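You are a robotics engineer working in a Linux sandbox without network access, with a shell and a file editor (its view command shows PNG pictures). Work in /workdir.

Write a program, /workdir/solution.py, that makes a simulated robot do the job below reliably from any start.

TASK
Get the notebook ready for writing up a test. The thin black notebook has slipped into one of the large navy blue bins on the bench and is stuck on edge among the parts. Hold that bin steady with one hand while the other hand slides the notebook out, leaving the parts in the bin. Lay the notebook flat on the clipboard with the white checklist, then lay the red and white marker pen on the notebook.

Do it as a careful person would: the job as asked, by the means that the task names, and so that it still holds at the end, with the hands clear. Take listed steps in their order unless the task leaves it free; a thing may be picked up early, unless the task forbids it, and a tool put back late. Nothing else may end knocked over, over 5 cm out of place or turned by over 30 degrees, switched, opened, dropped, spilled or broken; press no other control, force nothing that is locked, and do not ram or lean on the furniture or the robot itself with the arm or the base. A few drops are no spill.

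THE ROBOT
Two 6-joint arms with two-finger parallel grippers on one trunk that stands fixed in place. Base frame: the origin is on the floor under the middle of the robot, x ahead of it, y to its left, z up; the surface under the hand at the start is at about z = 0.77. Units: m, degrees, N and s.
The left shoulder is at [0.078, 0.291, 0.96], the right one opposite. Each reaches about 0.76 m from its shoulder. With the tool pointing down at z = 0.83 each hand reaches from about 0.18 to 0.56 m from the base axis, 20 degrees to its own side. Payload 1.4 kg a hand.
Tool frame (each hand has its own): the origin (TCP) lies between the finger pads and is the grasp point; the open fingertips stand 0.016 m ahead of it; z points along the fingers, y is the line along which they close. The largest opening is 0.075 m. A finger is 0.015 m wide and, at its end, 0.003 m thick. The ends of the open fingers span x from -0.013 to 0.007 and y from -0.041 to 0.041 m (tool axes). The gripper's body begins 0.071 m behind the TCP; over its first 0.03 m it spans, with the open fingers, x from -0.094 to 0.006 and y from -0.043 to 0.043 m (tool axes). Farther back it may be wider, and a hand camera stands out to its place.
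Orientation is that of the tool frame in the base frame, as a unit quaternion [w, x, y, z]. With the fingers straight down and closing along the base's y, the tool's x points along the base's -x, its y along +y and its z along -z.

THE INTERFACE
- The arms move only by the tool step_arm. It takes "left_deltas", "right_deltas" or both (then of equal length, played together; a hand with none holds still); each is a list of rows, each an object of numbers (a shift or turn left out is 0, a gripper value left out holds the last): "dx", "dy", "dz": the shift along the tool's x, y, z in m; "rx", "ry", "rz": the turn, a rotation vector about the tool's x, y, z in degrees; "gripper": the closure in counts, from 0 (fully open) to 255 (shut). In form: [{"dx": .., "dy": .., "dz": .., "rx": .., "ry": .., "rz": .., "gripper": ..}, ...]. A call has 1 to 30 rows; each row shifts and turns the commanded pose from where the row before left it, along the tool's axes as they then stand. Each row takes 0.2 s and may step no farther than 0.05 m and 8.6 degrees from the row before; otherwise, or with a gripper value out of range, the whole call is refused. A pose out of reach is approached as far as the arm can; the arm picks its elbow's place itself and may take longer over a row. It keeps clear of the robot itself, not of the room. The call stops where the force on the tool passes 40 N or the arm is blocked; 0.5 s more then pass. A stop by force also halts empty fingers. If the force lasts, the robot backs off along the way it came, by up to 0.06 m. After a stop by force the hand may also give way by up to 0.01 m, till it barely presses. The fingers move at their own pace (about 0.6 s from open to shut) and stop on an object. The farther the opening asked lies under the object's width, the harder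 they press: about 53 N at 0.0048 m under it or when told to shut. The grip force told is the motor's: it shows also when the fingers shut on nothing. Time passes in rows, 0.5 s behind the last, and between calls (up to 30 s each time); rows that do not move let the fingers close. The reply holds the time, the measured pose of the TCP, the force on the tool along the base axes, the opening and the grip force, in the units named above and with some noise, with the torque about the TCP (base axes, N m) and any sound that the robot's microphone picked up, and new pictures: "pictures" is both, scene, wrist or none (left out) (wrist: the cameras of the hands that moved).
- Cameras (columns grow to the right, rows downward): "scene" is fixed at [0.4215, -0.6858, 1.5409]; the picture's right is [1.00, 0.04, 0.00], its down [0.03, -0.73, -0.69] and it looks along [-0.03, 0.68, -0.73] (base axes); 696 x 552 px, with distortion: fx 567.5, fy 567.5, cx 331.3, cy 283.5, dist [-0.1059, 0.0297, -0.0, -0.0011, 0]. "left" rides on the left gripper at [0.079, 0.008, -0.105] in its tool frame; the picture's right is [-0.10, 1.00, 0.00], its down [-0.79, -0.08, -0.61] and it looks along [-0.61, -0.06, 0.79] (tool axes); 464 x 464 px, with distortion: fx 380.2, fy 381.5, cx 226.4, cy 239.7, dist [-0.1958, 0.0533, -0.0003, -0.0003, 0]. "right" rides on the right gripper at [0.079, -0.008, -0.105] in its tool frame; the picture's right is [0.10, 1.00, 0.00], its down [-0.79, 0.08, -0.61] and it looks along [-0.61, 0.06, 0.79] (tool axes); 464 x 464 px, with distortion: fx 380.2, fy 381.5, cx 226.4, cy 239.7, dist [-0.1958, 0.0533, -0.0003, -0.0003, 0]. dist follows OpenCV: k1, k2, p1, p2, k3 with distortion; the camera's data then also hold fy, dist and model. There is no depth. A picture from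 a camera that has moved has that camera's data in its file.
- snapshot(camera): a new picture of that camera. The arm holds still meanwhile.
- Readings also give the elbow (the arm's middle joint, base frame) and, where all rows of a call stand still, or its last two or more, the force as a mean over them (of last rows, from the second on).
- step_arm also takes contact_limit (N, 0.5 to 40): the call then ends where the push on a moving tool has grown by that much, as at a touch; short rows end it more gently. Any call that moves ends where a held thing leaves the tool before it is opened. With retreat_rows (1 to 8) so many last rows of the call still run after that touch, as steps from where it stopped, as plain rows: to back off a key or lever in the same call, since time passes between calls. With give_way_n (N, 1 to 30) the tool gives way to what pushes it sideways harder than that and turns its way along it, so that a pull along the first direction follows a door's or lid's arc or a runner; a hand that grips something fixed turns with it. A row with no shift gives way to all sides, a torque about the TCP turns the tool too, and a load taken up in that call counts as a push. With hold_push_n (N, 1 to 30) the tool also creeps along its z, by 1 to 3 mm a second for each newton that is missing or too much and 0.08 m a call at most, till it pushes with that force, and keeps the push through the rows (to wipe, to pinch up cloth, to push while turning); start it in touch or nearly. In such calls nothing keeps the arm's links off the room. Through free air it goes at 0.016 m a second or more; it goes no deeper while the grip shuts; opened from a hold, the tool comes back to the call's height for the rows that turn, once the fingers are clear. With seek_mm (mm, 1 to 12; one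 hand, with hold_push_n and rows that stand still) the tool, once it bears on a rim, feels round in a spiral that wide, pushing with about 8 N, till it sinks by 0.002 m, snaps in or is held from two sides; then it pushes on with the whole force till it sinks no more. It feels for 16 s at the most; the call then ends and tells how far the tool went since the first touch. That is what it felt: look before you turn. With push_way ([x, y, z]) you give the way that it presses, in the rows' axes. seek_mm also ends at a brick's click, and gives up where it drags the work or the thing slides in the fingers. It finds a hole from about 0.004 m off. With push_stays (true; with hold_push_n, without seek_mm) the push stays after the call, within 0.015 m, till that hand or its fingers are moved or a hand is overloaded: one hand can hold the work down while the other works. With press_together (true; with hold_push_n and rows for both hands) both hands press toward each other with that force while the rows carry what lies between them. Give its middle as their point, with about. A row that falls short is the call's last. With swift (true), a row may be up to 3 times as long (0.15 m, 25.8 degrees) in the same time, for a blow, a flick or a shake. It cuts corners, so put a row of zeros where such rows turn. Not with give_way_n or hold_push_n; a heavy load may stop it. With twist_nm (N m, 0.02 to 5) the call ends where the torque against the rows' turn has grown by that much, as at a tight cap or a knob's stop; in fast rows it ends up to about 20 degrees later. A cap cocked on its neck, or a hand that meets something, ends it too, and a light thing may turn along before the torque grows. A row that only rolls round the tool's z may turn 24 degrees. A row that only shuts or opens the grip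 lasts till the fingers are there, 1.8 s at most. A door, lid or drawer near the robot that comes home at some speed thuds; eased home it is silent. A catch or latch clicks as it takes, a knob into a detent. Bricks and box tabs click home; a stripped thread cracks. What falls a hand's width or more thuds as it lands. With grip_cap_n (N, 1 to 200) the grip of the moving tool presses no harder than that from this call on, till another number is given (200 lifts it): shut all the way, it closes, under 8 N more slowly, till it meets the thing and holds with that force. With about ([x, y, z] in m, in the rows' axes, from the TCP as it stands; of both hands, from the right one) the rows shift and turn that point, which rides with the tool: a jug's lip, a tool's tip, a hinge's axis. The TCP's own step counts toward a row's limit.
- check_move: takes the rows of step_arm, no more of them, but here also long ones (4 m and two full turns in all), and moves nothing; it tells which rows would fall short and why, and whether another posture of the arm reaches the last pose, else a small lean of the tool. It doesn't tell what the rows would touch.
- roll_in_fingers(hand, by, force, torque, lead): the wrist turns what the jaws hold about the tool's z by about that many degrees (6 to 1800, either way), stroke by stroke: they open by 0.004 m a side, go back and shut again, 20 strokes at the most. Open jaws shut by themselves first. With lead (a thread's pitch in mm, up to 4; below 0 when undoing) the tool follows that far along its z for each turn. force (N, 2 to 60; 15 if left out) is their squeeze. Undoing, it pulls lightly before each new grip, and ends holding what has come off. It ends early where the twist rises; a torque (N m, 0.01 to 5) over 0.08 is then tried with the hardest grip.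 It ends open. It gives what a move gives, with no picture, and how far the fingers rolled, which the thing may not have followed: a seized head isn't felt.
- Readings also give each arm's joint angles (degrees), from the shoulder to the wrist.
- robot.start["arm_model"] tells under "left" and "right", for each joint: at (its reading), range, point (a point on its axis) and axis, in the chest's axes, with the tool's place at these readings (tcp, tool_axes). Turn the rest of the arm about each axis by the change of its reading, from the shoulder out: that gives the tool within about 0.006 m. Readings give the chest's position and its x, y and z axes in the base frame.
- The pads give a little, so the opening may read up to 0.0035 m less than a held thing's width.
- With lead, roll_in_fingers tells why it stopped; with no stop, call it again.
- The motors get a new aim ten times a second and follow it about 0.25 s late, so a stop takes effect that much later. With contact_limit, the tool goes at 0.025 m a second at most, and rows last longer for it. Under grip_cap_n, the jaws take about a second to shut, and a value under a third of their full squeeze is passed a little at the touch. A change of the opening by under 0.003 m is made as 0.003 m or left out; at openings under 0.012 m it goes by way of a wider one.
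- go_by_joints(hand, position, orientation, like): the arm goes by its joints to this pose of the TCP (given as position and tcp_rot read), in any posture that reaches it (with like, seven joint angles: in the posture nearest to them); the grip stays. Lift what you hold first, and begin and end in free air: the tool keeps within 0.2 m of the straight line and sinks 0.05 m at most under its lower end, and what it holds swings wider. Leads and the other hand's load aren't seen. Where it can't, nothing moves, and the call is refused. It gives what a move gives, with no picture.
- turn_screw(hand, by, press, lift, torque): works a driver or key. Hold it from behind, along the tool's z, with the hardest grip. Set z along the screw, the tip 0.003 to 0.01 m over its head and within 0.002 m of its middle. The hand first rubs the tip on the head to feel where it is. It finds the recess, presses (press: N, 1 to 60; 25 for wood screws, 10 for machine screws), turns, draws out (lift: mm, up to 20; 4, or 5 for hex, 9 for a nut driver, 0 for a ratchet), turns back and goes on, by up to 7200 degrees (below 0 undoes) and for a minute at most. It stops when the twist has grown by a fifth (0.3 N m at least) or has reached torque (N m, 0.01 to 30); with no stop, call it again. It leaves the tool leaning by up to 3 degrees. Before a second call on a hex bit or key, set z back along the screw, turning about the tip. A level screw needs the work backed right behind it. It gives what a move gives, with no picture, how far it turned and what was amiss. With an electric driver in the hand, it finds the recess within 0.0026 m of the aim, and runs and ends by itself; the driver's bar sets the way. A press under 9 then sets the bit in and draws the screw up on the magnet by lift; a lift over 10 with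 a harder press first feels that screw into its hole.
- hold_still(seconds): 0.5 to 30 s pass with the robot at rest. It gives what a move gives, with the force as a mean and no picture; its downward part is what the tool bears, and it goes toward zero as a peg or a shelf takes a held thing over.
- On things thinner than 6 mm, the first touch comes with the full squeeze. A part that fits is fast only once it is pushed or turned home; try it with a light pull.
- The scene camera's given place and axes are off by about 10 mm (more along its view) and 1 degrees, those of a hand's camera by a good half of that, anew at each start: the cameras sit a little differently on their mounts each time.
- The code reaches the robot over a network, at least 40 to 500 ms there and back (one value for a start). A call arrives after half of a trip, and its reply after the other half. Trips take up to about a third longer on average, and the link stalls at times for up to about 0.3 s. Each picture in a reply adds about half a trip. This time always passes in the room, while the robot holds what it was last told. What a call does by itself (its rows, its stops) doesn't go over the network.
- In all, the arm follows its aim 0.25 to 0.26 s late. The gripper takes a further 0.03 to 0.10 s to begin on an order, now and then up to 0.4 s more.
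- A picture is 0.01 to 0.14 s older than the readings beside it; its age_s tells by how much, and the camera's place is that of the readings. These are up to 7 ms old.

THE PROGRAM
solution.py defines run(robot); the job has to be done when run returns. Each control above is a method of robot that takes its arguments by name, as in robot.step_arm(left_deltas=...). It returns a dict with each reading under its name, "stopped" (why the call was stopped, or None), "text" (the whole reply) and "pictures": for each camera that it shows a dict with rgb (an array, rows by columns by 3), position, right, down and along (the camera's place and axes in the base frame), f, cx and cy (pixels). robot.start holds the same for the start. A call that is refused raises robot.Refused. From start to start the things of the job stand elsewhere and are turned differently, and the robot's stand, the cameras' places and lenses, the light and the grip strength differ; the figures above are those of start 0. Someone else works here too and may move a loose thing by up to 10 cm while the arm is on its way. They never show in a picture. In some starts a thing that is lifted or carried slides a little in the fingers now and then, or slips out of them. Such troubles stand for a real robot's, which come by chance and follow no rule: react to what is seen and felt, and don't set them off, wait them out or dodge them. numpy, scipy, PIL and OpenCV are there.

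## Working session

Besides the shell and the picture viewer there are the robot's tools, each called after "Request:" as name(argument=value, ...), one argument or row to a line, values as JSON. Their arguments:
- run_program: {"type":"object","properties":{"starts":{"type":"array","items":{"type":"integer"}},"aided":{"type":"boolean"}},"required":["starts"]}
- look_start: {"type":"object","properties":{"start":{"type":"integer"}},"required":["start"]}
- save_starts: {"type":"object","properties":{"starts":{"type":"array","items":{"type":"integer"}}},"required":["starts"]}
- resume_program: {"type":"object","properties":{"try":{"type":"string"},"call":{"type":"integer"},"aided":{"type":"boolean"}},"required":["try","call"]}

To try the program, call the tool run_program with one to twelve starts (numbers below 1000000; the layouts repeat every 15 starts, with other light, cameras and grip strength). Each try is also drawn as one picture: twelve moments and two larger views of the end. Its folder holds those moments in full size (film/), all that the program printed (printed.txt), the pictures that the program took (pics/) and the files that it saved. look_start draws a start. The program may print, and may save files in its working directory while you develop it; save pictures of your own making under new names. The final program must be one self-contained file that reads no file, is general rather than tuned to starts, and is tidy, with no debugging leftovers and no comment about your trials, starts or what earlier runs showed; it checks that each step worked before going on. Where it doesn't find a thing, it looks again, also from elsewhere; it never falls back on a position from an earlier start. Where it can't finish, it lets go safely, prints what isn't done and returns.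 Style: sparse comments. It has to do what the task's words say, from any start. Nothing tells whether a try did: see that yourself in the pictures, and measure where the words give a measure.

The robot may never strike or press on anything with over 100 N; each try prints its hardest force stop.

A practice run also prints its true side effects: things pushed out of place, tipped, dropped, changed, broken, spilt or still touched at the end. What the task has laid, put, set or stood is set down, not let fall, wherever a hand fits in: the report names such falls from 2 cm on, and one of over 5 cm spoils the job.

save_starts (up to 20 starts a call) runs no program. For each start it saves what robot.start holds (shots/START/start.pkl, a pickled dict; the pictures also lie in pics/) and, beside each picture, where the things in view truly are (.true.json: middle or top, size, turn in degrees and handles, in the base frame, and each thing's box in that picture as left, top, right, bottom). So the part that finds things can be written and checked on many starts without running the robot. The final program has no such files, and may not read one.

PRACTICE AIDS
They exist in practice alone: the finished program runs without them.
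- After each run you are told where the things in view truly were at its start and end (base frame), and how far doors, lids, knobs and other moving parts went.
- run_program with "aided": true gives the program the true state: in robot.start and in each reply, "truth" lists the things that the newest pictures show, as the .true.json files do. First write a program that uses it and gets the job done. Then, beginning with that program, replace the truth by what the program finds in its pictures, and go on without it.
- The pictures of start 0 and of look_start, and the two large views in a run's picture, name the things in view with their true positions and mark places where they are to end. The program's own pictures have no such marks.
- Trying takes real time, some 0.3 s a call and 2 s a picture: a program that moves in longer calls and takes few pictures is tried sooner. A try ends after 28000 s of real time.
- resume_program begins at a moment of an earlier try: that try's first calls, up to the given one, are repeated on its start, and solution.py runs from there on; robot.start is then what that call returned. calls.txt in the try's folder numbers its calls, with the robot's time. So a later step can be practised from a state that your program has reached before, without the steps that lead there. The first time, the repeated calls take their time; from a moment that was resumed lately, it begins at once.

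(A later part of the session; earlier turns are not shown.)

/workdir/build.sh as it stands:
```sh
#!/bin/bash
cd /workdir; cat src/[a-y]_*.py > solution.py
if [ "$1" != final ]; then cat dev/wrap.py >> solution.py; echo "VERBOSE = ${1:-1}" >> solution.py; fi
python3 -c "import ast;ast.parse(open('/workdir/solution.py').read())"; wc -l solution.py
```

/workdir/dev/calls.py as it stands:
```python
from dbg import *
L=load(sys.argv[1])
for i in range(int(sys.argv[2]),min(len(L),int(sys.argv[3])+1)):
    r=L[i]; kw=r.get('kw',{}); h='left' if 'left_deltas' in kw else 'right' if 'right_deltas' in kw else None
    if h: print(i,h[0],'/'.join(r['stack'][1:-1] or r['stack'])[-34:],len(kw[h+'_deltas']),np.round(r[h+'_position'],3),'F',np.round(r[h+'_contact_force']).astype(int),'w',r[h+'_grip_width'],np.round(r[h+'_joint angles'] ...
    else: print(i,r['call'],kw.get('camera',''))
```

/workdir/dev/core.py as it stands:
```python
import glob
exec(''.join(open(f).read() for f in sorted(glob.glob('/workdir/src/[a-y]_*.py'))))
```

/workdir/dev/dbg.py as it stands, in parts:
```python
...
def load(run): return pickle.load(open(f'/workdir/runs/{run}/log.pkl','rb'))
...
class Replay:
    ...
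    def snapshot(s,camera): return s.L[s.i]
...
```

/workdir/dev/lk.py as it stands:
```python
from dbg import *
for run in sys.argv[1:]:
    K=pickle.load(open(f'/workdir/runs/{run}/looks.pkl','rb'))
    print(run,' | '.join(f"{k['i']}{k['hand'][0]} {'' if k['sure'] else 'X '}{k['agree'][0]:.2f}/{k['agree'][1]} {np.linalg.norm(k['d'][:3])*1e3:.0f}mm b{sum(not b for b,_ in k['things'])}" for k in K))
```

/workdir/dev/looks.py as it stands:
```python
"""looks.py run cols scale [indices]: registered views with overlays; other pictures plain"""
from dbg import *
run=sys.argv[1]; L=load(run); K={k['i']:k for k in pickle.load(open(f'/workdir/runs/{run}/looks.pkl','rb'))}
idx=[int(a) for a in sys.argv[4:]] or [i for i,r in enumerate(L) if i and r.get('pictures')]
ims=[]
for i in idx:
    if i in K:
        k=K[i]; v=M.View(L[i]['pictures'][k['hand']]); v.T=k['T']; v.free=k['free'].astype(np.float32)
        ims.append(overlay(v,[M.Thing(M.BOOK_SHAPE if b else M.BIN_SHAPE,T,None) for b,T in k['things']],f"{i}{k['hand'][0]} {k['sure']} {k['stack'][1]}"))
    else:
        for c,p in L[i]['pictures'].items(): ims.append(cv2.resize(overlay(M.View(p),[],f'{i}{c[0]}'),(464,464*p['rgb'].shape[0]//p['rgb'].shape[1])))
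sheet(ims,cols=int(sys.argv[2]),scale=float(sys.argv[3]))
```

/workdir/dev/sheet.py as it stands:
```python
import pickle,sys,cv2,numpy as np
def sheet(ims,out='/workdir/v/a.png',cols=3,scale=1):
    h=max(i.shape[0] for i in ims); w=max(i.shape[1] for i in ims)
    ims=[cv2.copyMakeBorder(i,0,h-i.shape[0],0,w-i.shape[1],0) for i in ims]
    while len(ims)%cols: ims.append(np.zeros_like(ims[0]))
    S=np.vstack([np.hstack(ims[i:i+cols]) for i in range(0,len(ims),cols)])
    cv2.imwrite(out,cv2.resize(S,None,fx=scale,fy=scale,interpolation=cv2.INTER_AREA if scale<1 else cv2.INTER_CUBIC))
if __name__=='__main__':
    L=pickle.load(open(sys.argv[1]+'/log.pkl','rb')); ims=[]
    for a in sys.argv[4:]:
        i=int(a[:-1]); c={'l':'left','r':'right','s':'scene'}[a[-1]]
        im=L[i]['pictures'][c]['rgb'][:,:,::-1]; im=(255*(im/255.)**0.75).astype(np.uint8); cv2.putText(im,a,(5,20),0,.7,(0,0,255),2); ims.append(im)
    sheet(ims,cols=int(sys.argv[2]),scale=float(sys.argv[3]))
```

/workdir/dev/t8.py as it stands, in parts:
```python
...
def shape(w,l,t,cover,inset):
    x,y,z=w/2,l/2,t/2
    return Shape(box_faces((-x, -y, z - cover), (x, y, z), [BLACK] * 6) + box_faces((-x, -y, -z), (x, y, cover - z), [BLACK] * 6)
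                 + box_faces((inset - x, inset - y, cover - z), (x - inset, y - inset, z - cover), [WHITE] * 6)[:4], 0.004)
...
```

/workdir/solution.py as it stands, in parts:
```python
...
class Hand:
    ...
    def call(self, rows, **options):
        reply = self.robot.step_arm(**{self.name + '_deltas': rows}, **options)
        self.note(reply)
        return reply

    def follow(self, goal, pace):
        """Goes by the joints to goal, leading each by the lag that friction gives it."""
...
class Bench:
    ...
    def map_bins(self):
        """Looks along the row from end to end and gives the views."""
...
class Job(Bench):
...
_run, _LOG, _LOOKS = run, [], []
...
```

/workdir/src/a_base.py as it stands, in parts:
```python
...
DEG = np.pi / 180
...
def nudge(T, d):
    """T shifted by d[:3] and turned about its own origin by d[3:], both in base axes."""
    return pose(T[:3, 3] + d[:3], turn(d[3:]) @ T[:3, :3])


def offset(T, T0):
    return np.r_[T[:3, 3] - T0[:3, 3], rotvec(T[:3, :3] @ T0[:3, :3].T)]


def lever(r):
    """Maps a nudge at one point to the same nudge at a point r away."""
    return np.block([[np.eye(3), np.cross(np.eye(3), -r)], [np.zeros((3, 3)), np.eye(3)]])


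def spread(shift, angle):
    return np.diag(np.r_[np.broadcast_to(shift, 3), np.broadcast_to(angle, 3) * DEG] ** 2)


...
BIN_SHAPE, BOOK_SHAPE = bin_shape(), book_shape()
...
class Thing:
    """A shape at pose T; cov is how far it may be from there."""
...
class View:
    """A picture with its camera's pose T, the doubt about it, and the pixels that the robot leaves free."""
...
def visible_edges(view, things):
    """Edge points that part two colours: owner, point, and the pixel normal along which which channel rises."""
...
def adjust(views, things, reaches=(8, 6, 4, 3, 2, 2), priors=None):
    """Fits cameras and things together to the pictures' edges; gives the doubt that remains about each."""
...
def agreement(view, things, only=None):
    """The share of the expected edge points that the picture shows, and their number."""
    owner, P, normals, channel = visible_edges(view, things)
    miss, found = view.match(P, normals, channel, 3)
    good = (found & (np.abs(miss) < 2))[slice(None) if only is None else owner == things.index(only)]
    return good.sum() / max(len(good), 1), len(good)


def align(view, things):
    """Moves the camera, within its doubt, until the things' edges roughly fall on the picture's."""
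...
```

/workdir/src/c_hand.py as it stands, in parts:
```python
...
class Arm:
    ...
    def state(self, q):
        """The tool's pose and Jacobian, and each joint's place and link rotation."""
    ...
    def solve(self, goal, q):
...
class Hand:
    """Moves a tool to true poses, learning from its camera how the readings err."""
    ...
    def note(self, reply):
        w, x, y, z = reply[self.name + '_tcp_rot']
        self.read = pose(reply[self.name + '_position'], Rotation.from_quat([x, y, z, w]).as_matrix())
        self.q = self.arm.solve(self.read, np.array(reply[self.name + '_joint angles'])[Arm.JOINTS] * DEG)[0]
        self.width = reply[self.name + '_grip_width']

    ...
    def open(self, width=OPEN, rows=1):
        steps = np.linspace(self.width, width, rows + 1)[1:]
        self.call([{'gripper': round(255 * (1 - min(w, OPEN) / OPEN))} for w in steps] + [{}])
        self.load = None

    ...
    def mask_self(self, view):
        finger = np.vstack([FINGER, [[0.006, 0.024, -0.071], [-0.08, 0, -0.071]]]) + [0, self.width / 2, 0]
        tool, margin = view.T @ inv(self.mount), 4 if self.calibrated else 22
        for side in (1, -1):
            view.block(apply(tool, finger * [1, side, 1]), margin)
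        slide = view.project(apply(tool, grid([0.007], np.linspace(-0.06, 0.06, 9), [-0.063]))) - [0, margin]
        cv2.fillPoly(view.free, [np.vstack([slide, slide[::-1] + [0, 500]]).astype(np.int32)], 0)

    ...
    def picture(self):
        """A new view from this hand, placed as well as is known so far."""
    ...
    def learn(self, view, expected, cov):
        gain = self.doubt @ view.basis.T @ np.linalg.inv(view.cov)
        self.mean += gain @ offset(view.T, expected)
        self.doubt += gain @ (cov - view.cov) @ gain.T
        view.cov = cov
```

```bash
cd /workdir/dev && python3 lk.py 010_start3; python3 calls.py 010_start3 12 60; cat ../runs/010_start3/printed.txt; python3 - <<'E'
from dbg import *
L=load('010_start3'); print(L[-1]['text'])
E
ls ../runs/010_start3 ../runs/010_start3/film
```

```text
010_start3 4l 0.88/280 9mm b3 | 7r 0.93/211 24mm b3 | 9r 0.98/252 4mm b5 | 11r 0.99/212 9mm b5 | 13r X 0.05/101 0mm b5 | 15r X 0.05/187 0mm b5 | 17r 0.96/157 5mm b5 | 20l 0.80/103 2mm b5 | 23l 0.73/125 9mm b5 | 31r 0.96/294 4mm b5 | 34r 0.88/256 2mm b5
12 r search_bins/peer/travel/follow 16 [0.557 0.072 0.942] F [-5 -4 -1] w 0.0749 [ 39  65  20  54 103  17] 
13 snapshot right
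14 r scan/peer/travel/follow 9 [ 0.34  -0.064  0.986] F [1 1 2] w 0.0749 [36 22 77 77 93 60] 
15 snapshot right
16 r scan/peer/travel/follow 7 [ 0.257 -0.243  0.975] F [6 2 3] w 0.0749 [ 10 -12 116  71  92  34] 
17 snapshot right
18 r take_out_book/park/travel/follow 4 [ 0.256 -0.323  1.025] F [-2  1 -2] w 0.0749 [ -6  -8 101  85  89  -8] 
19 l ke_out_book/hold_bin/travel/follow 14 [0.625 0.172 0.946] F [-2  0 -1] w 0.0749 [12 42 62 33 85 -9] 
20 snapshot left
21 l ake_out_book/hold_bin/slide/follow 4 [0.641 0.164 0.924] F [-10   3  -2] w 0.0749 [12 47 58 32 85 -9] 
22 l ake_out_book/hold_bin/slide/follow 4 [0.659 0.154 0.905] F [-8  2 -1] w 0.0749 [13 53 53 31 85 -8] 
23 snapshot left
24 l take_out_book/hold_bin/open 2 [0.66  0.154 0.904] F [-6  1  0] w 0.0337 [13 53 53 31 85 -8] 
25 l ake_out_book/hold_bin/slide/follow 3 [0.672 0.146 0.891] F [-14   4  -2] w 0.0337 [13 59 46 32 85 -8] 
26 l ake_out_book/hold_bin/slide/follow 3 [0.682 0.139 0.878] F [-14   4  -1] w 0.0337 [14 64 38 34 86 -7] 
27 l ake_out_book/hold_bin/slide/follow 3 [0.692 0.132 0.868] F [-5  2  1] w 0.0337 [14 74 21 43 86 -7] 
28 l ke_out_book/hold_bin/settle/follow 1 [0.693 0.132 0.864] F [0 0 2] w 0.0337 [14 74 22 41 86 -7] 
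29 l take_out_book/hold_bin/shut 3 [0.694 0.13  0.858] F [ 3 -1  0] w 0.0026 [14 75 20 42 86 -7] 
30 r _out_book/pinch_book/travel/follow 17 [0.546 0.054 0.98 ] F [-8 -7 -2] w 0.0749 [31 38 70 26 87 78] 
31 snapshot right
32 r e_out_book/pinch_book/slide/follow 4 [0.564 0.064 0.959] F [0 0 1] w 0.0749 [31 42 68 21 87 78] 
33 r e_out_book/pinch_book/slide/follow 4 [0.58  0.074 0.934] F [-4 -2  1] w 0.0749 [31 48 64 18 86 77] 
34 snapshot right
35 r take_out_book/pinch_book/open 2 [0.58  0.074 0.935] F [-4 -1  0] w 0.0343 [31 48 64 18 86 77] 
36 r e_out_book/pinch_book/slide/follow 2 [0.589 0.079 0.925] F [-9 -4 -1] w 0.0343 [31 52 60 19 86 77] 
37 r e_out_book/pinch_book/slide/follow 2 [0.601 0.084 0.915] F [-8 -4  0] w 0.0343 [31 56 54 21 86 76] 
38 r e_out_book/pinch_book/slide/follow 2 [0.61  0.089 0.904] F [-10  -5   0] w 0.0343 [31 60 49 22 86 76] 
39 r e_out_book/pinch_book/slide/follow 2 [0.62  0.094 0.893] F [-11  -6   0] w 0.0343 [31 65 41 25 86 76] 
40 r take_out_book/pinch_book/shut 3 [0.62  0.094 0.895] F [-5 -3 -1] w 0.0125 [31 66 40 26 86 76] 
41 r take_out_book/slide/follow 2 [0.611 0.092 0.899] F [13  8 -1] w 0.0125 [31 62 46 24 86 76] 
42 r take_out_book/slide/follow 3 [0.598 0.09  0.913] F [11  6  0] w 0.0125 [32 57 53 22 87 77] 
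43 r take_out_book/slide/follow 2 [0.587 0.087 0.919] F [ 9  6 -1] w 0.0125 [32 53 57 21 87 77] 
44 r take_out_book/slide/follow 3 [0.576 0.087 0.932] F [8 5 0] w 0.0125 [32 50 61 21 88 77] 
45 r take_out_book/slide/follow 3 [0.565 0.084 0.942] F [10  6  0] w 0.0125 [33 46 65 21 88 77] 
46 r take_out_book/slide/follow 3 [0.559 0.085 0.967] F [ 0 -2 -1] w 0.0 [33 43 67 20 88 78] stopped in row 3 (right hand): the held thing left the tool; the commanded pose is now the measured one
# 46 ['take_out_book', 'slide', 'follow', 'call'] stopped in row 3 (right hand): the held thing left the tool; the commanded pose is now the measured one []
Not done: the right arm was stopped: stopped in row 3 (right hand): the held thing left the tool; the commanded pose is now the measured one
calls 47 time 72.5
time_s: 72.5
left_position: [0.694, 0.1303, 0.8585]
left_tcp_rot: [0.362, 0.187, 0.911, -0.058]
left_contact_force: [1.5, 0.2, -0.4]
left_ft_torque: [0.03, 0.04, -0.04]
left_grip_width: 0.0026
left_grip_force: 31.7
left_joint angles: [14.3, 75.2, 0.0, 20.2, 41.7, 85.6, -7.1]
left_elbow: [0.327, 0.2318, 1.028]
right_position: [0.5594, 0.0853, 0.9667]
right_tcp_rot: [0.231, 0.336, 0.84, 0.359]
right_contact_force: [-0.2, -1.6, -0.6]
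right_ft_torque: [-0.06, 0.02, -0.03]
right_grip_width: 0.0
right_grip_force: 38.9
right_joint angles: [33.3, 42.9, 0.0, 67.1, 19.5, 88.4, 77.7]
right_elbow: [0.2272, -0.19, 1.1529]
right joints allow a turn about the tool's z of: [40.0, -80.0]
chest position: [0.0, -0.0001, 0.96]
chest axes: [[1.0, 0.0, 0.0], [0.0, 1.0, 0.0], [0.0, 0.0, 1.0]]
stopped in row 3 (right hand): the held thing left the tool; the commanded pose is now the measured one
../runs/010_start3:
calls.txt
film
film.png
log.pkl
looks.pkl
pics
printed.txt
solution.py

../runs/010_start3/film:
00_0s.png
01_2s.png
02_8s.png
03_25s.png
04_31s.png
05_37s.png
06_43s.png
07_49s.png
08_56s.png
09_67s.png
10_73s.png
11_73s.png
```

```bash
cd /workdir/dev && python3 looks.py 010_start3 4 0.9 4 7 11 13 15 17 31 34 && python3 - <<'E'
import cv2,numpy as np
a=cv2.imread('/workdir/v/a.png'); f=[cv2.imread(f'/workdir/runs/010_start3/film/{n}.png') for n in ('09_67s','10_73s')]
print(f[0].shape)
f=np.hstack(f); f=cv2.resize(f,(a.shape[1],f.shape[0]*a.shape[1]//f.shape[1]))
cv2.imwrite('/workdir/v/a.png',np.vstack([a,f]))
E
```

```text
(400, 640, 3)
```

View /workdir/v/a.png

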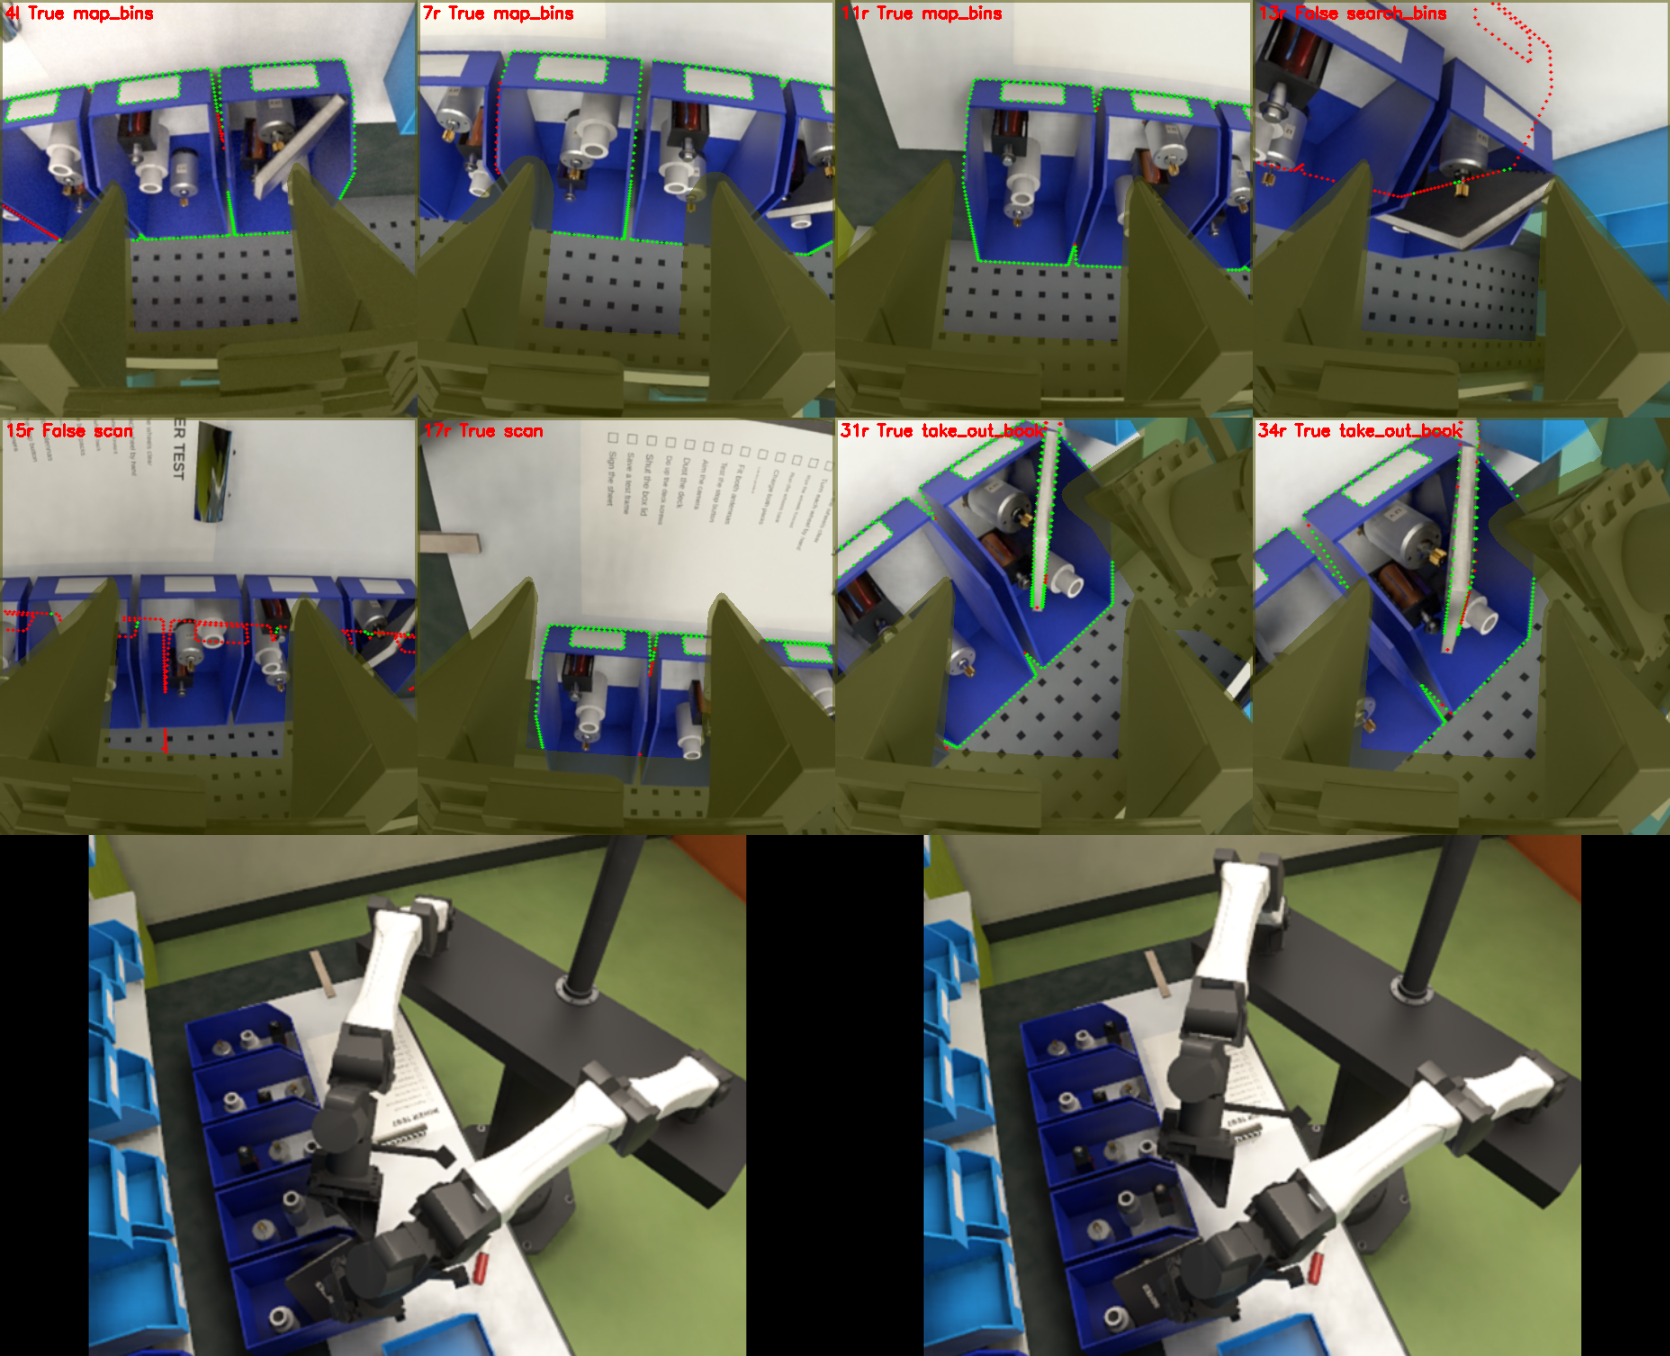

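```bash
cd /workdir/dev && cat > t23.py <<'E'
from dbg import *
from core import *
import glob,os
# registers each look against the final map with a wide search; stores (q, read, camera) for error modelling
D={}
for run in ['009_start0']+[os.path.basename(p) for p in sorted(glob.glob('../runs/010_*')) if 'start10' not in p and 'start13' not in p]:
    L=load(run); K=pickle.load(open(f'/workdir/runs/{run}/looks.pkl','rb'))
    bins=[Thing(BIN_SHAPE,T,spread(1e-4,.01)) for b,T in [k for k in K if 'search_bins' in k['stack']][-1]['things'] if not b]
    R=Replay(L); H={n:Hand(R,n) for n in ('left','right')}; out=[]; D[run]=[]
    for k in K:
        h=H[k['hand']]; 
        j=max(i for i in range(k['i']) if h.name+'_position' in L[i]); h.note(L[j]); R.i=k['i']
        v=h.picture(); v.free=k['free'].astype(np.float32); exp=v.T; cov0=v.cov
        things=[copy.copy(b) for b in bins]+[Thing(BOOK_SHAPE,T,spread(.002,1)) for b,T in k['things'] if b]
        if len(visible_edges(v,things)[0])<40: continue
        v.cov=spread(.02,5)
        if k['sure']: v.T=k['T']
        else:
            for rep in range(3): align(v,things)
        c=adjust([v],things,(12,8,6,4,3,2,2))[0]; a=agreement(v,things)
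        if a[0]<.7: out.append(f"{k['i']}{k['hand'][0]}:X"); continue
        d=offset(v.T,exp); m=np.sqrt(d@np.linalg.solve(cov0+c,d))
        raw=offset(v.T,h.read@h.nominal)
        out.append(f"{k['i']}{k['hand'][0]}:{m:.1f}({np.linalg.norm(d[3:])/DEG:.1f})")
        D[run].append(dict(i=k['i'],hand=k['hand'],q=h.q,read=h.read,T=v.T,cov=c,nominal=h.nominal,stack=k['stack'],raw=raw))
        if run=='010_start3': print(k['i'],k['hand'],(h.q/DEG).round(),(np.linalg.solve(lever(v.T[:3,3]-h.read[:3,3])@h.arm.state(h.q)[1],raw)/DEG).round(1),(raw[3:]/DEG).round(1))
        v.T=exp; v.cov=cov0; v.T=D[run][-1]['T']; c=adjust([v],things,(3,2,2),[exp]+[t.T for t in things])[0]; h.learn(v,exp,c)
    print(run[4:],*out)
pickle.dump(D,open('err.pkl','wb'))
E
python3 t23.py
```

```text
start0 4l:1.0(2.0) 7r:2.0(4.3) 9r:0.7(0.4) 11r:0.7(0.1) 14l:1.6(0.4) 17r:2.2(0.8) 19r:1.8(0.3) 22l:1.7(0.7) 25l:2.0(1.0) 34r:1.2(0.3) 37r:2.3(0.7) 64r:1.0(1.0) 67r:1.2(0.3) 84r:1.1(0.7) 87l:2.0(1.5) 89l:0.5(0.8) 103l:1.3(1.2) 115r:0.9(0.6)
start1 4l:1.0(2.5) 7r:4.0(9.3) 9r:3.0(0.8) 11r:3.6(1.3) 14l:3.2(0.6) 17r:10.0(6.5) 19r:10.5(3.7) 22l:1.6(0.7) 25l:1.6(0.3) 33r:4.0(2.5) 36r:6.2(1.5) 68r:4.9(7.0) 92r:8.0(3.2) 95l:3.3(2.2) 97l:3.1(1.7) 100r:5.3(2.1) 102r:4.3(1.7) 104r:6.1(4.8)
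start11 4l:1.0(2.1) 7r:1.8(3.0) 9r:1.9(0.8) 11r:3.0(0.9) 14l:2.5(0.4) 17r:2.5(1.0) 20l:1.4(0.6) 23l:1.5(0.4) 30r:3.2(2.5) 33r:3.5(0.5) 61l:2.9(0.8) 63r:1.4(1.2) 67r:0.8(0.2) 85r:1.7(0.6) 88l:2.6(2.0)
start14 4l:1.3(2.7) 7r:1.5(3.2) 9r:1.0(0.5) 11r:1.2(0.4) 14l:0.6(0.2) 17r:0.7(0.2) 19r:0.5(0.2) 21r:0.6(0.2)
start2 4l:1.8(4.2) 7r:1.7(4.4) 9r:0.7(0.4) 11r:1.2(0.7) 14l:1.9(1.3) 17r:1.4(0.7) 20l:0.8(0.4) 23l:0.6(0.3) 30r:0.8(0.7) 33r:1.3(0.2) 59l:3.1(1.4) 61r:1.1(0.5) 65r:1.2(0.3) 83r:0.8(0.2) 86l:2.0(1.5) 89r:0.9(0.6) 92l:1.2(0.8) 94l:0.7(0.8) 122r:0.4(0.1)
4 left [24. 30. 73. 48. 89. -1.] [-2.2 -2.3  3.9 -2.7 -3.9 -1.5] [-2.9 -0.  -1. ]
7 right [ 41.  42.  52.  73. 117.  63.] [-1.4  5.3 -7.1  2.5  2.1 -0.7] [-2.3 -0.6 -1.3]
9 right [ 23.  12.  87.  66. 103.  46.] [-0.8  5.6 -5.3  1.3  1.8  0.3] [-2.2  0.8 -1.6]
11 right [  1. -10. 111.  60.  97.  24.] [ 0.7  6.4 -3.7 -1.   1.3  2.1] [-0.5  1.6 -1.6]
13 right [ 39.  65.  20.  55. 103.  17.] [ -0.7  32.5 -57.5  32.6   0.7   0.9] [-4.7  5.8 -1.9]
15 right [36. 22. 77. 77. 93. 60.] [ -1.4   5.3 -12.1   1.7   2.6   0.2] [ 0.9 -5.6 -1.8]
17 right [ 11. -12. 115.  71.  92.  34.] [-1.6  6.7 -3.6 -1.   1.6 -0.4] [-2.   1.7 -1.4]
20 left [12. 42. 62. 33. 84. -9.] [-1.9 -4.5  7.4 -4.2 -2.3 -0.8] [-1.4 -1.  -0.2]
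23 left [13. 53. 53. 31. 85. -8.] [-2.7 -4.7  8.3 -4.4 -3.9 -2.1] [-1.6 -0.7 -1.5]
31 right [31. 38. 70. 26. 87. 78.] [-0.   6.6 -8.5  4.8  2.6  1.3] [-2.3  2.1 -2.9]
34 right [31. 48. 64. 19. 86. 77.] [ -0.    7.4 -11.4   7.3   2.    1.4] [-2.   2.8 -2.4]
start3 4l:1.9(3.1) 7r:1.8(2.7) 9r:1.8(1.0) 11r:2.8(1.1) 13r:8.5(6.6) 15r:17.3(6.3) 17r:8.4(3.8) 20l:2.9(1.5) 23l:3.2(0.4) 31r:3.9(1.6) 34r:5.7(1.6)
start5 4l:0.8(1.8) 7r:0.8(1.3) 9r:1.0(0.8) 11r:0.8(0.4) 14l:0.9(0.2) 17r:0.6(0.3) 20l:1.5(1.1) 23l:2.9(2.1) 24l:2.5(1.8)
start7 4l:0.8(1.5) 7r:1.1(2.0) 9r:1.3(0.2) 11r:1.3(0.6) 14l:0.4(0.2) 17r:1.3(0.4) 19r:0.7(0.3) 21r:0.6(0.2)
start8 4l:1.7(3.9) 7r:2.9(4.3) 9r:1.4(1.0) 11r:1.5(0.4) 14l:0.9(0.2) 17r:2.1(1.1) 19r:0.9(0.6) 22l:2.1(0.8) 25l:1.1(0.2) 33r:1.1(0.5) 37r:1.5(0.2) 63l:X 65r:1.0(0.3) 69r:1.0(0.4) 89r:0.8(0.4) 92l:2.6(0.9) 95r:1.3(0.7) 98l:1.8(0.9) 101r:2.0(1.0) 103r:1.5(0.8)
```

```bash
cd /workdir/dev && cat > t24.py <<'E'
from dbg import *
from core import *
D=pickle.load(open('err.pkl','rb'))
for run in ('010_start1','010_start3'):
    L=load(run)
    for d in D[run]:
        if d['hand']!='right': continue
        pic=L[d['i']]['pictures'][d['hand']]
        e=offset(View(pic).T,d['read']@d['nominal'])
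        print(run[4:],d['i'],(d['q']/DEG).round(),'moved since',(e[:3]*1e3).round(1),(e[3:]/DEG).round(1),'raw',(d['raw'][:3]*1e3).round(),(d['raw'][3:]/DEG).round(1),pic.get('age_s'))
print(L[13].keys(), L[13]['text'][:600])
E
python3 t24.py
```

```text
start1 7 [ 41.  44.  49.  74. 117.  63.] moved since [0.2 0.8 0.2] [-0.1 -0.  -0.1] raw [  6. -18. -11.] [-5.2 -1.4  7.6] 0.044
start1 9 [ 23.  18.  79.  72. 102.  57.] moved since [ 0.4  0.2 -0.1] [-0.  -0.1 -0. ] raw [ 15. -15. -12.] [-4.7 -0.5  8.2] 0.043
start1 11 [  1.  -9. 110.  61.  96.  34.] moved since [ 0.3  0.4 -0.6] [-0.1 -0.  -0.1] raw [ 29. -21. -11.] [-4.1  1.   7.8] 0.033
start1 17 [ 39.  65.  21.  56. 103.  27.] moved since [0.2 0.6 0.4] [ 0.1 -0.  -0.1] raw [ -6. -18. -31.] [-8.6  2.5  6.1] 0.046
start1 19 [36. 27. 72. 81. 92. 71.] moved since [-0.4 -0.5 -0. ] [-0.   0.1 -0. ] raw [ 14. -12.   4.] [-1.4 -5.9  8.7] 0.025
start1 33 [33. 37. 74. 24. 94. 86.] moved since [0.1 0.  0.3] [-0.1 -0.1 -0.1] raw [  3.   4. -17.] [-5.3 -1.1  5. ] 0.049
start1 36 [31. 48. 67. 16. 93. 83.] moved since [0.4 0.1 0.6] [-0.1 -0.  -0.1] raw [  0.  11. -16.] [-5.4 -0.8  4.6] 0.038
start1 68 [-25.  24. 115.  79.  22. -41.] moved since [-0.2 -0.2  0.8] [-0.   0.1 -0.1] raw [ 39. -17.  -1.] [-1.9  0.3  9.2] 0.037
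start1 92 [ 26.   4. 101.  74.  88.  61.] moved since [0.5 0.1 0.4] [-0.1 -0.  -0. ] raw [ 18. -24. -11.] [-4.2 -1.1  8.4] 0.026
start1 100 [34. 27. 70. 80. 90. 69.] moved since [0.6 0.5 0. ] [-0.  -0.1 -0.1] raw [ 10. -22. -11.] [-3.7 -1.4  8.7] 0.032
start1 102 [ 15. -11. 113.  73.  90.  49.] moved since [ 0.3  0.2 -0.1] [-0.1 -0.1 -0.1] raw [ 22. -42.  -9.] [-2.9 -0.4  9.6] 0.034
start1 104 [-43. -27. 125.  76.  85. -10.] moved since [0.5 0.1 0.1] [-0.  -0.  -0.1] raw [ 31. -45.  -7.] [-0.7  1.8  9.7] 0.05
start3 7 [ 41.  42.  52.  73. 117.  63.] moved since [-0.3 -0.3  0. ] [ 0.  -0.1  0.1] raw [ 21.  -2. -10.] [-2.3 -0.6 -1.3] 0.024
start3 9 [ 23.  12.  87.  66. 103.  46.] moved since [-0.3 -0.6 -0. ] [-0.  -0.1  0.1] raw [23.  3. -8.] [-2.2  0.8 -1.6] 0.029
start3 11 [  1. -10. 111.  60.  97.  24.] moved since [-0.1 -0.4  0.1] [ 0.1 -0.1  0.1] raw [26.  4. -6.] [-0.5  1.6 -1.6] 0.037
start3 13 [ 39.  65.  20.  55. 103.  17.] moved since [-0.7 -0.5  0.8] [ 0.2 -0.   0.1] raw [  2.  -4. -32.] [-4.7  5.8 -1.9] 0.051
start3 15 [36. 22. 77. 77. 93. 60.] moved since [ 0.1 -1.  -0. ] [ 0.1 -0.   0. ] raw [34. 11. 15.] [ 0.9 -5.6 -1.8] 0.049
start3 17 [ 11. -12. 115.  71.  92.  34.] moved since [-0.3 -0.3 -0.3] [ 0.1 -0.1 -0. ] raw [27. -2. -6.] [-2.   1.7 -1.4] 0.021
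start3 31 [31. 38. 70. 26. 87. 78.] moved since [-0.3 -0.3 -0.1] [-0.  -0.2  0.1] raw [ 22.   9. -17.] [-2.3  2.1 -2.9] 0.042
start3 34 [31. 48. 64. 19. 86. 77.] moved since [-0.2 -0.2  0.2] [-0.  -0.2 -0. ] raw [ 21.  10. -14.] [-2.   2.8 -2.4] 0.027
dict_keys(['stopped', 'text', 'taken', 'pictures', 'call', 'kw', 'stack']) taken
```

```bash
cd /workdir && cat > dev/e3.py <<'E'

def _work(self):
    self.map_bins()
    h = self.hands[1]
    def shot(tag):
        self.robot.snapshot(camera='right'); _LOG[-1]['tag'] = tag
    A, B = np.array([39, 65, 20, 55, 103, 22]) * DEG, np.array([36, 24, 75, 78, 92, 65]) * DEG
    h.follow(A, 0.03); shot('A'); h.call([{}] * 10); shot('A wait')
    h.follow(B, 0.03); shot('B'); h.call([{}] * 10); shot('B wait')
    for j in range(6):
        for s in (-1, 1):
            h.follow(B + s * 8 * DEG * np.eye(6)[j], 0.02); h.follow(B, 0.02); shot(f'B j{j} from {s}')
    C = np.array([31, 38, 70, 26, 87, 78]) * DEG
    h.follow(C, 0.02); shot('C')
    for j in (3, 4):
        for s in (-1, 1):
            h.follow(C + s * 7 * DEG * np.eye(6)[j], 0.02); h.follow(C, 0.02); shot(f'C j{j} from {s}')
    h.follow(A, 0.01); shot('A slow')
    h.follow(B, 0.01); shot('B slow')
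Job.work = _work
E
./build.sh 0 && cat dev/e3.py >> solution.py
```

```text
1247 solution.py
```

Request:
run_program(
  starts=[1,3],
)

```text
start 1: the program ran to its end; ended at 79 s after 73 calls; force stops 0; side effects: log book doesn't lie flat; picture: runs/011_start1/film.png
truly, at the start (base frame, m): large navy bin middle [0.714, 0.065, 0.82], turned -116.0 degrees; notebook middle [0.687, 0.088, 0.836], turned -98.0 degrees; clipboard middle [0.355, -0.168, 0.779], turned -26.0 degrees; marker pen middle [0.395, 0.065, 0.779], turned 178.0 degrees; small motor middle [0.502, -0.233, 0.811], turned -116.0 degrees; nylon bush middle [0.56, -0.111, 0.811], turned -116.0 degrees; small solenoid middle [0.552, -0.255, 0.811], turned -116.0 degrees; small solenoid middle [0.433, -0.377, 0.811], turned -116.0 degrees; small solenoid middle [0.595, -0.038, 0.811], turned -116.0 degrees; small motor middle [0.6, -0.155, 0.811], turned -116.0 degrees; large navy bin middle [0.552, -0.273, 0.82], turned -116.0 degrees; large navy bin middle [0.606, -0.161, 0.82], turned -116.0 degrees; small motor middle [0.654, 0.084, 0.811], turned -116.0 degrees; nylon bush middle [0.489, -0.387, 0.811], turned -116.0 degrees; nylon bush middle [0.645, -0.062, 0.811], turned -116.0 degrees; nylon bush middle [0.598, -0.287, 0.811], turned -116.0 degrees
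truly, at the end (base frame, m): large navy bin middle [0.714, 0.065, 0.82], turned -116.0 degrees; notebook middle [0.687, 0.088, 0.836], turned -98.0 degrees; clipboard middle [0.355, -0.168, 0.779], turned -26.0 degrees; marker pen middle [0.395, 0.065, 0.779], turned 178.0 degrees; nylon bush middle [0.56, -0.111, 0.811], turned -116.0 degrees; small motor middle [0.502, -0.233, 0.811], turned -116.0 degrees; small solenoid middle [0.595, -0.038, 0.811], turned -116.0 degrees; small motor middle [0.6, -0.155, 0.811], turned -116.0 degrees; small solenoid middle [0.552, -0.255, 0.811], turned -116.0 degrees; large navy bin middle [0.606, -0.161, 0.82], turned -116.0 degrees; nylon bush middle [0.645, -0.062, 0.811], turned -116.0 degrees; large navy bin middle [0.552, -0.273, 0.82], turned -116.0 degrees; large navy bin middle [0.66, -0.048, 0.82], turned -116.0 degrees; small solenoid middle [0.645, -0.189, 0.811], turned -116.0 degrees; small solenoid middle [0.433, -0.377, 0.811], turned -116.0 degrees; small motor middle [0.654, 0.084, 0.811], turned -116.0 degrees
calls 74 time 78.6

start 3: the program ran to its end; ended at 83 s after 73 calls; force stops 0; side effects: log book doesn't lie flat; picture: runs/011_start3/film.png
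truly, at the start (base frame, m): large navy bin middle [0.714, 0.065, 0.82], turned -116.0 degrees; notebook middle [0.687, 0.088, 0.836], turned -98.0 degrees; clipboard middle [0.355, -0.168, 0.779], turned -26.0 degrees; marker pen middle [0.464, 0.191, 0.779], turned 29.0 degrees; small solenoid middle [0.433, -0.377, 0.811], turned -116.0 degrees; small motor middle [0.502, -0.232, 0.811], turned -116.0 degrees; nylon bush middle [0.489, -0.387, 0.811], turned -116.0 degrees; large navy bin middle [0.499, -0.386, 0.82], turned -116.0 degrees; small solenoid middle [0.552, -0.255, 0.811], turned -116.0 degrees; large navy bin middle [0.553, -0.273, 0.82], turned -116.0 degrees; small motor middle [0.537, -0.415, 0.811], turned -116.0 degrees; nylon bush middle [0.598, -0.287, 0.811], turned -116.0 degrees; nylon bush middle [0.56, -0.111, 0.811], turned -116.0 degrees; small motor middle [0.6, -0.155, 0.811], turned -116.0 degrees; large navy bin middle [0.606, -0.16, 0.82], turned -116.0 degrees; wooden strip middle [0.23, -0.48, 0.775], turned -115.0 degrees
truly, at the end (base frame, m): large navy bin middle [0.714, 0.065, 0.82], turned -116.0 degrees; notebook middle [0.687, 0.088, 0.836], turned -98.0 degrees; clipboard middle [0.355, -0.168, 0.779], turned -26.0 degrees; marker pen middle [0.464, 0.191, 0.779], turned 29.0 degrees; nylon bush middle [0.56, -0.111, 0.811], turned -116.0 degrees; small motor middle [0.502, -0.232, 0.811], turned -116.0 degrees; small solenoid middle [0.595, -0.038, 0.811], turned -116.0 degrees; small motor middle [0.6, -0.155, 0.811], turned -116.0 degrees; small solenoid middle [0.552, -0.255, 0.811], turned -116.0 degrees; large navy bin middle [0.606, -0.16, 0.82], turned -116.0 degrees; nylon bush middle [0.645, -0.062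, 0.811], turned -116.0 degrees; large navy bin middle [0.553, -0.273, 0.82], turned -116.0 degrees; large navy bin middle [0.66, -0.048, 0.82], turned -116.0 degrees; small solenoid middle [0.645, -0.189, 0.811], turned -116.0 degrees; small solenoid middle [0.433, -0.377, 0.811], turned -116.0 degrees; small motor middle [0.654, 0.084, 0.811], turned -116.0 degrees
calls 74 time 82.8
```

```bash
cd /workdir/dev && cat > t25.py <<'E'
from dbg import *
from core import *
for run in ('011_start1','011_start3'):
    L=load(run); K=pickle.load(open(f'/workdir/runs/{run}/looks.pkl','rb'))
    bins=[Thing(BIN_SHAPE,T,spread(1e-4,.01)) for b,T in K[-1]['things'] if not b]
    R=Replay(L); h=Hand(R,'right'); h.mount=K[-1]['mount']; h.calibrated=True
    base=None
    for i,r in enumerate(L):
        if 'right_position' in r: h.note(r)
        if 'tag' not in r: continue
        v=View(r['pictures']['right']); T0=v.T; h.mask_self(v); things=[copy.copy(b) for b in bins]
        if base is not None: v.T=nudge(v.T,base)
        for rep in range(3):
            v.cov=spread(.02,5)
            align(v,things)
        adjust([v],things,(12,8,6,4,3,2,2)); a=agreement(v,things)
        raw=offset(v.T,T0)
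        if a[0]>.7: base=raw
        J=lever(v.T[:3,3]-h.read[:3,3])@h.arm.state(h.q)[1]
        print(run[4:],f"{r['tag']:14s}",f'{a[0]:.2f}',(h.q/DEG).round(1),(raw[:3]*1e3).round(),(raw[3:]/DEG).round(1),'joint-axis rot',(J[3:].T@raw[3:]/DEG)[[0,3,4,5]].round(1))
print('lever j4',np.linalg.norm(np.cross(J[3:,3],v.T[:3,3]-h.arm.state(h.q)[2][3])))
E
python3 t25.py
```

```text
start1 A              0.98 [ 38.4  67.3  16.9  57.6 102.5  21.8] [ -1. -13. -17.] [-5.8 -0.4  6.1] joint-axis rot [ 6.1  3.3  0.1 -8.3]
start1 A wait         0.97 [ 38.4  68.5  16.   57.6 102.5  21.8] [  0. -12. -13.] [-5.2 -1.1  6. ] joint-axis rot [ 6.   2.4  0.1 -8. ]
start1 B              0.93 [36.1 21.3 77.6 75.5 92.2 65. ] [ 10. -20. -11.] [-4.2 -2.3  8.6] joint-axis rot [ 8.6  0.6  3.9 -9. ]
start1 B wait         0.94 [36.1 21.2 78.  75.5 92.1 64.9] [  9. -21. -14.] [-4.6 -1.9  8.6] joint-axis rot [ 8.6  1.2  4.  -9. ]
start1 B j0 from -1   0.94 [35.7 24.2 75.6 77.7 91.8 65. ] [ 12. -21. -11.] [-4.4 -1.2  8.5] joint-axis rot [ 8.5  1.6  3.9 -8.7]
start1 B j0 from 1    0.95 [36.3 23.9 75.  78.  92.  64.7] [ 14. -24.  -8.] [-3.9 -0.8  8.8] joint-axis rot [ 8.8  1.6  3.1 -9.1]
start1 B j1 from -1   0.94 [35.8 23.5 75.6 77.9 92.  65. ] [ 13. -24.  -8.] [-4.  -0.9  8.8] joint-axis rot [ 8.8  1.6  3.3 -9. ]
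start1 B j1 from 1    0.94 [35.7 24.7 73.9 78.6 91.9 64.8] [ 13. -22.  -9.] [-4.1 -0.8  8.7] joint-axis rot [ 8.7  1.7  3.4 -8.9]
start1 B j2 from -1   0.95 [36.  23.7 75.6 77.7 92.1 65.1] [ 13. -24. -10.] [-4.  -1.   8.6] joint-axis rot [ 8.6  1.5  3.4 -8.9]
start1 B j2 from 1    0.92 [36.  24.2 75.1 77.8 92.1 65. ] [ 14. -22.  -8.] [-4.1 -0.9  8.5] joint-axis rot [ 8.5  1.7  3.4 -8.8]
start1 B j3 from -1   0.96 [35.8 23.9 75.  78.1 92.  64.7] [ 14. -23.  -9.] [-4.  -0.9  8.6] joint-axis rot [ 8.6  1.6  3.4 -8.9]
start1 B j3 from 1    0.95 [36.1 23.9 75.  78.1 92.  65.2] [ 14. -24.  -9.] [-4.  -0.9  8.6] joint-axis rot [ 8.6  1.6  3.3 -8.8]
start1 B j4 from -1   0.93 [35.9 24.  75.  77.9 91.6 64.8] [ 13. -21.  -8.] [-4.2 -1.   8.4] joint-axis rot [ 8.4  1.7  3.5 -8.7]
start1 B j4 from 1    0.96 [36.  24.1 74.9 78.  92.3 65.1] [ 14. -23.  -8.] [-4.  -0.9  8.6] joint-axis rot [ 8.6  1.6  3.4 -8.8]
start1 B j5 from -1   0.97 [36.2 23.9 75.2 77.9 91.8 65.3] [ 14. -23.  -9.] [-4.2 -1.   8.5] joint-axis rot [ 8.5  1.7  3.5 -8.7]
start1 B j5 from 1    0.96 [36.1 24.1 74.6 78.1 92.1 65.3] [ 14. -23.  -8.] [-4.  -0.8  8.4] joint-axis rot [ 8.4  1.7  3.2 -8.7]
start1 C              0.96 [31.1 37.9 70.6 26.  87.2 78. ] [  2.   5. -17.] [-5.1 -1.3  5.2] joint-axis rot [ 5.2  1.5 -0.2 -7.1]
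start1 C j3 from -1   0.95 [30.8 38.2 70.  25.7 87.3 78.1] [  3.   4. -17.] [-5.  -1.2  5. ] joint-axis rot [ 5.   1.5 -0.2 -7. ]
start1 C j3 from 1    0.97 [31.1 38.  70.  26.9 86.7 78.1] [  4.   3. -18.] [-5.  -1.2  5. ] joint-axis rot [ 5.   1.6 -0.1 -6.9]
start1 C j4 from -1   0.95 [30.9 37.8 69.5 26.5 87.1 78. ] [  3.   5. -17.] [-5.  -1.1  5.1] joint-axis rot [ 5.1  1.6 -0.3 -6.9]
start1 C j4 from 1    0.96 [31.  37.8 70.5 25.5 87.  78. ] [  3.   4. -17.] [-5.1 -1.1  5. ] joint-axis rot [ 5.   1.7 -0.2 -6.9]
start1 A slow         0.95 [ 38.9  69.5  13.8  59.4 102.7  21.9] [  1. -14.  -5.] [-4.1 -2.3  6.2] joint-axis rot [ 6.2  0.8 -0.1 -7.7]
start1 B slow         0.92 [35.9 24.7 71.7 79.4 92.2 64.5] [  8. -20. -13.] [-4.6 -1.7  8.6] joint-axis rot [ 8.6  1.3  4.1 -9. ]
start3 A              0.96 [ 38.7  68.1  15.8  56.9 102.8  21.8] [  5.  -2. -19.] [-2.6  3.2 -2. ] joint-axis rot [-2.   4.1  1.3  0.6]
start3 A wait         0.98 [ 38.8  69.8  14.6  57.5 102.9  21.9] [  8.  -0. -13.] [-1.3  1.8 -1.9] joint-axis rot [-1.9  2.2  1.1  1. ]
start3 B              0.97 [36.1 21.1 77.2 75.7 92.1 64.9] [27.  4. -7.] [-3.2  0.3 -1.9] joint-axis rot [-1.9  2.1  2.6  1.5]
start3 B wait         0.97 [36.1 20.9 78.3 75.5 92.2 65.1] [ 25.   2. -10.] [-3.7  0.9 -1.7] joint-axis rot [-1.7  2.9  2.6  1.4]
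start3 B j0 from -1   0.96 [35.6 24.6 74.5 78.4 91.9 65.1] [ 23.   4. -12.] [-4.   0.3 -2.1] joint-axis rot [-2.1  2.6  3.2  1.9]
start3 B j0 from 1    0.96 [36.1 23.5 75.4 77.8 92.  64.7] [ 23.   3. -10.] [-3.7  0.5 -1.7] joint-axis rot [-1.7  2.6  2.8  1.4]
start3 B j1 from -1   0.98 [35.9 23.8 75.7 77.5 91.9 65.2] [ 22.   3. -11.] [-4.   0.4 -1.7] joint-axis rot [-1.7  2.6  3.1  1.5]
start3 B j1 from 1    0.98 [36.  23.9 75.4 77.8 92.1 64.7] [ 22.   4. -11.] [-3.9  0.4 -1.8] joint-axis rot [-1.8  2.6  3.1  1.5]
start3 B j2 from -1   0.97 [36.  24.1 75.2 77.8 91.8 65.1] [ 23.   3. -11.] [-3.9  0.4 -1.9] joint-axis rot [-1.9  2.7  3.   1.6]
start3 B j2 from 1    0.96 [36.  23.7 74.6 77.9 92.2 65.1] [ 24.   3. -11.] [-3.8  0.4 -1.9] joint-axis rot [-1.9  2.6  2.9  1.6]
start3 B j3 from -1   0.97 [36.  24.3 74.9 78.5 91.8 64.9] [ 24.   4. -10.] [-4.   0.4 -1.9] joint-axis rot [-1.9  2.7  3.1  1.7]
start3 B j3 from 1    0.96 [36.  23.6 75.1 78.4 92.  65.2] [ 23.   4. -11.] [-4.   0.5 -1.9] joint-axis rot [-1.9  2.7  3.   1.7]
start3 B j4 from -1   0.99 [36.  24.4 74.8 78.2 91.9 64.8] [ 23.   4. -11.] [-3.9  0.2 -1.9] joint-axis rot [-1.9  2.5  3.1  1.7]
start3 B j4 from 1    0.97 [36.1 23.6 75.4 77.8 92.4 65.1] [ 25.   3. -10.] [-3.9  0.6 -2. ] joint-axis rot [-2.   2.8  2.8  1.7]
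start3 B j5 from -1   0.98 [36.1 24.2 74.9 78.1 91.8 65. ] [ 24.   3. -10.] [-3.8  0.6 -2. ] joint-axis rot [-2.   2.7  2.9  1.7]
start3 B j5 from 1    0.98 [36.  24.1 75.  77.8 92.1 65.4] [ 24.   3. -10.] [-3.9  0.7 -1.9] joint-axis rot [-1.9  2.8  2.8  1.7]
start3 C              0.99 [31.2 37.6 69.9 26.2 87.2 77.7] [ 21.  10. -13.] [-1.8  2.9 -2.4] joint-axis rot [-2.4  3.4  1.8  1.8]
start3 C j3 from -1   0.98 [30.9 38.3 69.8 26.3 86.6 78.1] [ 21.   9. -12.] [-1.8  3.  -2.4] joint-axis rot [-2.4  3.5  1.7  1.9]
start3 C j3 from 1    0.99 [30.9 37.9 70.3 25.9 87.  78. ] [ 21.   9. -14.] [-1.8  3.  -2.4] joint-axis rot [-2.4  3.5  1.7  1.8]
start3 C j4 from -1   0.98 [30.9 38.  70.2 26.2 86.7 78. ] [ 22.   9. -13.] [-1.8  3.  -2.4] joint-axis rot [-2.4  3.5  1.7  1.9]
start3 C j4 from 1    0.99 [31.  38.  70.  26.1 87.  78. ] [ 22.   9. -13.] [-1.8  3.  -2.5] joint-axis rot [-2.5  3.5  1.8  1.9]
start3 A slow         0.97 [ 38.9  68.6  17.8  57.9 102.7  22.1] [  7.  -2. -13.] [-1.6  2.  -2.1] joint-axis rot [-2.1  2.6  1.2  1.1]
start3 B slow         0.96 [36.2 21.4 76.5 75.3 92.4 65.1] [ 25.   3. -11.] [-3.8  0.8 -1.9] joint-axis rot [-1.9  2.9  2.8  1.5]
lever j4 0.15885248032894111
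```

```bash
cd /workdir && sed -n 10,17p runs/010_start3/calls.txt | cut -c1-200; python3 - <<'E'
import pickle
L=pickle.load(open('runs/010_start3/log.pkl','rb'))
src=f'''
import pickle
def run(robot):
    log=[]
    for rows in ({L[12]['kw']['right_deltas']!r},{L[14]['kw']['right_deltas']!r}):
        r=robot.step_arm(right_deltas=rows); log.append(r); print(r['time_s'],r['right_joint angles'],r['right_contact_force'])
        for k in range(4):
            log.append(robot.snapshot(camera='right'))
            r=robot.step_arm(right_deltas=[{{}}]*(1+3*k)); log.append(r); print(' ',r['time_s'],r['right_joint angles'],r['right_contact_force'])
    pickle.dump(log,open('log.pkl','wb'))
'''
open('solution.py','w').write(src)
for i in (12,14): print([{k:round(v,3) for k,v in r.items()} for r in L[i]['kw']['right_deltas'][-2:]], L[i]['time_s'],L[i-2]['time_s'])
E
```

```text
10 17.0 s step_arm
11 17.1 s snapshot
12 25.1 s step_arm
13 25.2 s snapshot
14 28.8 s step_arm
15 28.9 s snapshot
16 31.5 s step_arm
17 31.6 s snapshot
[{'dx': 0.003, 'dy': 0.028, 'dz': 0.013, 'rx': -1.453, 'ry': -1.228, 'rz': -1.993}, {'dx': 0.005, 'dy': 0.028, 'dz': 0.012, 'rx': -1.485, 'ry': -1.23, 'rz': -1.951}] 25.1 17.0
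[{'dx': 0.021, 'dy': -0.023, 'dz': -0.01, 'rx': 2.539, 'ry': 3.309, 'rz': 4.783}, {'dx': 0.02, 'dy': -0.025, 'dz': -0.007, 'rx': 2.783, 'ry': 3.114, 'rz': 4.87}] 28.8 25.1
```

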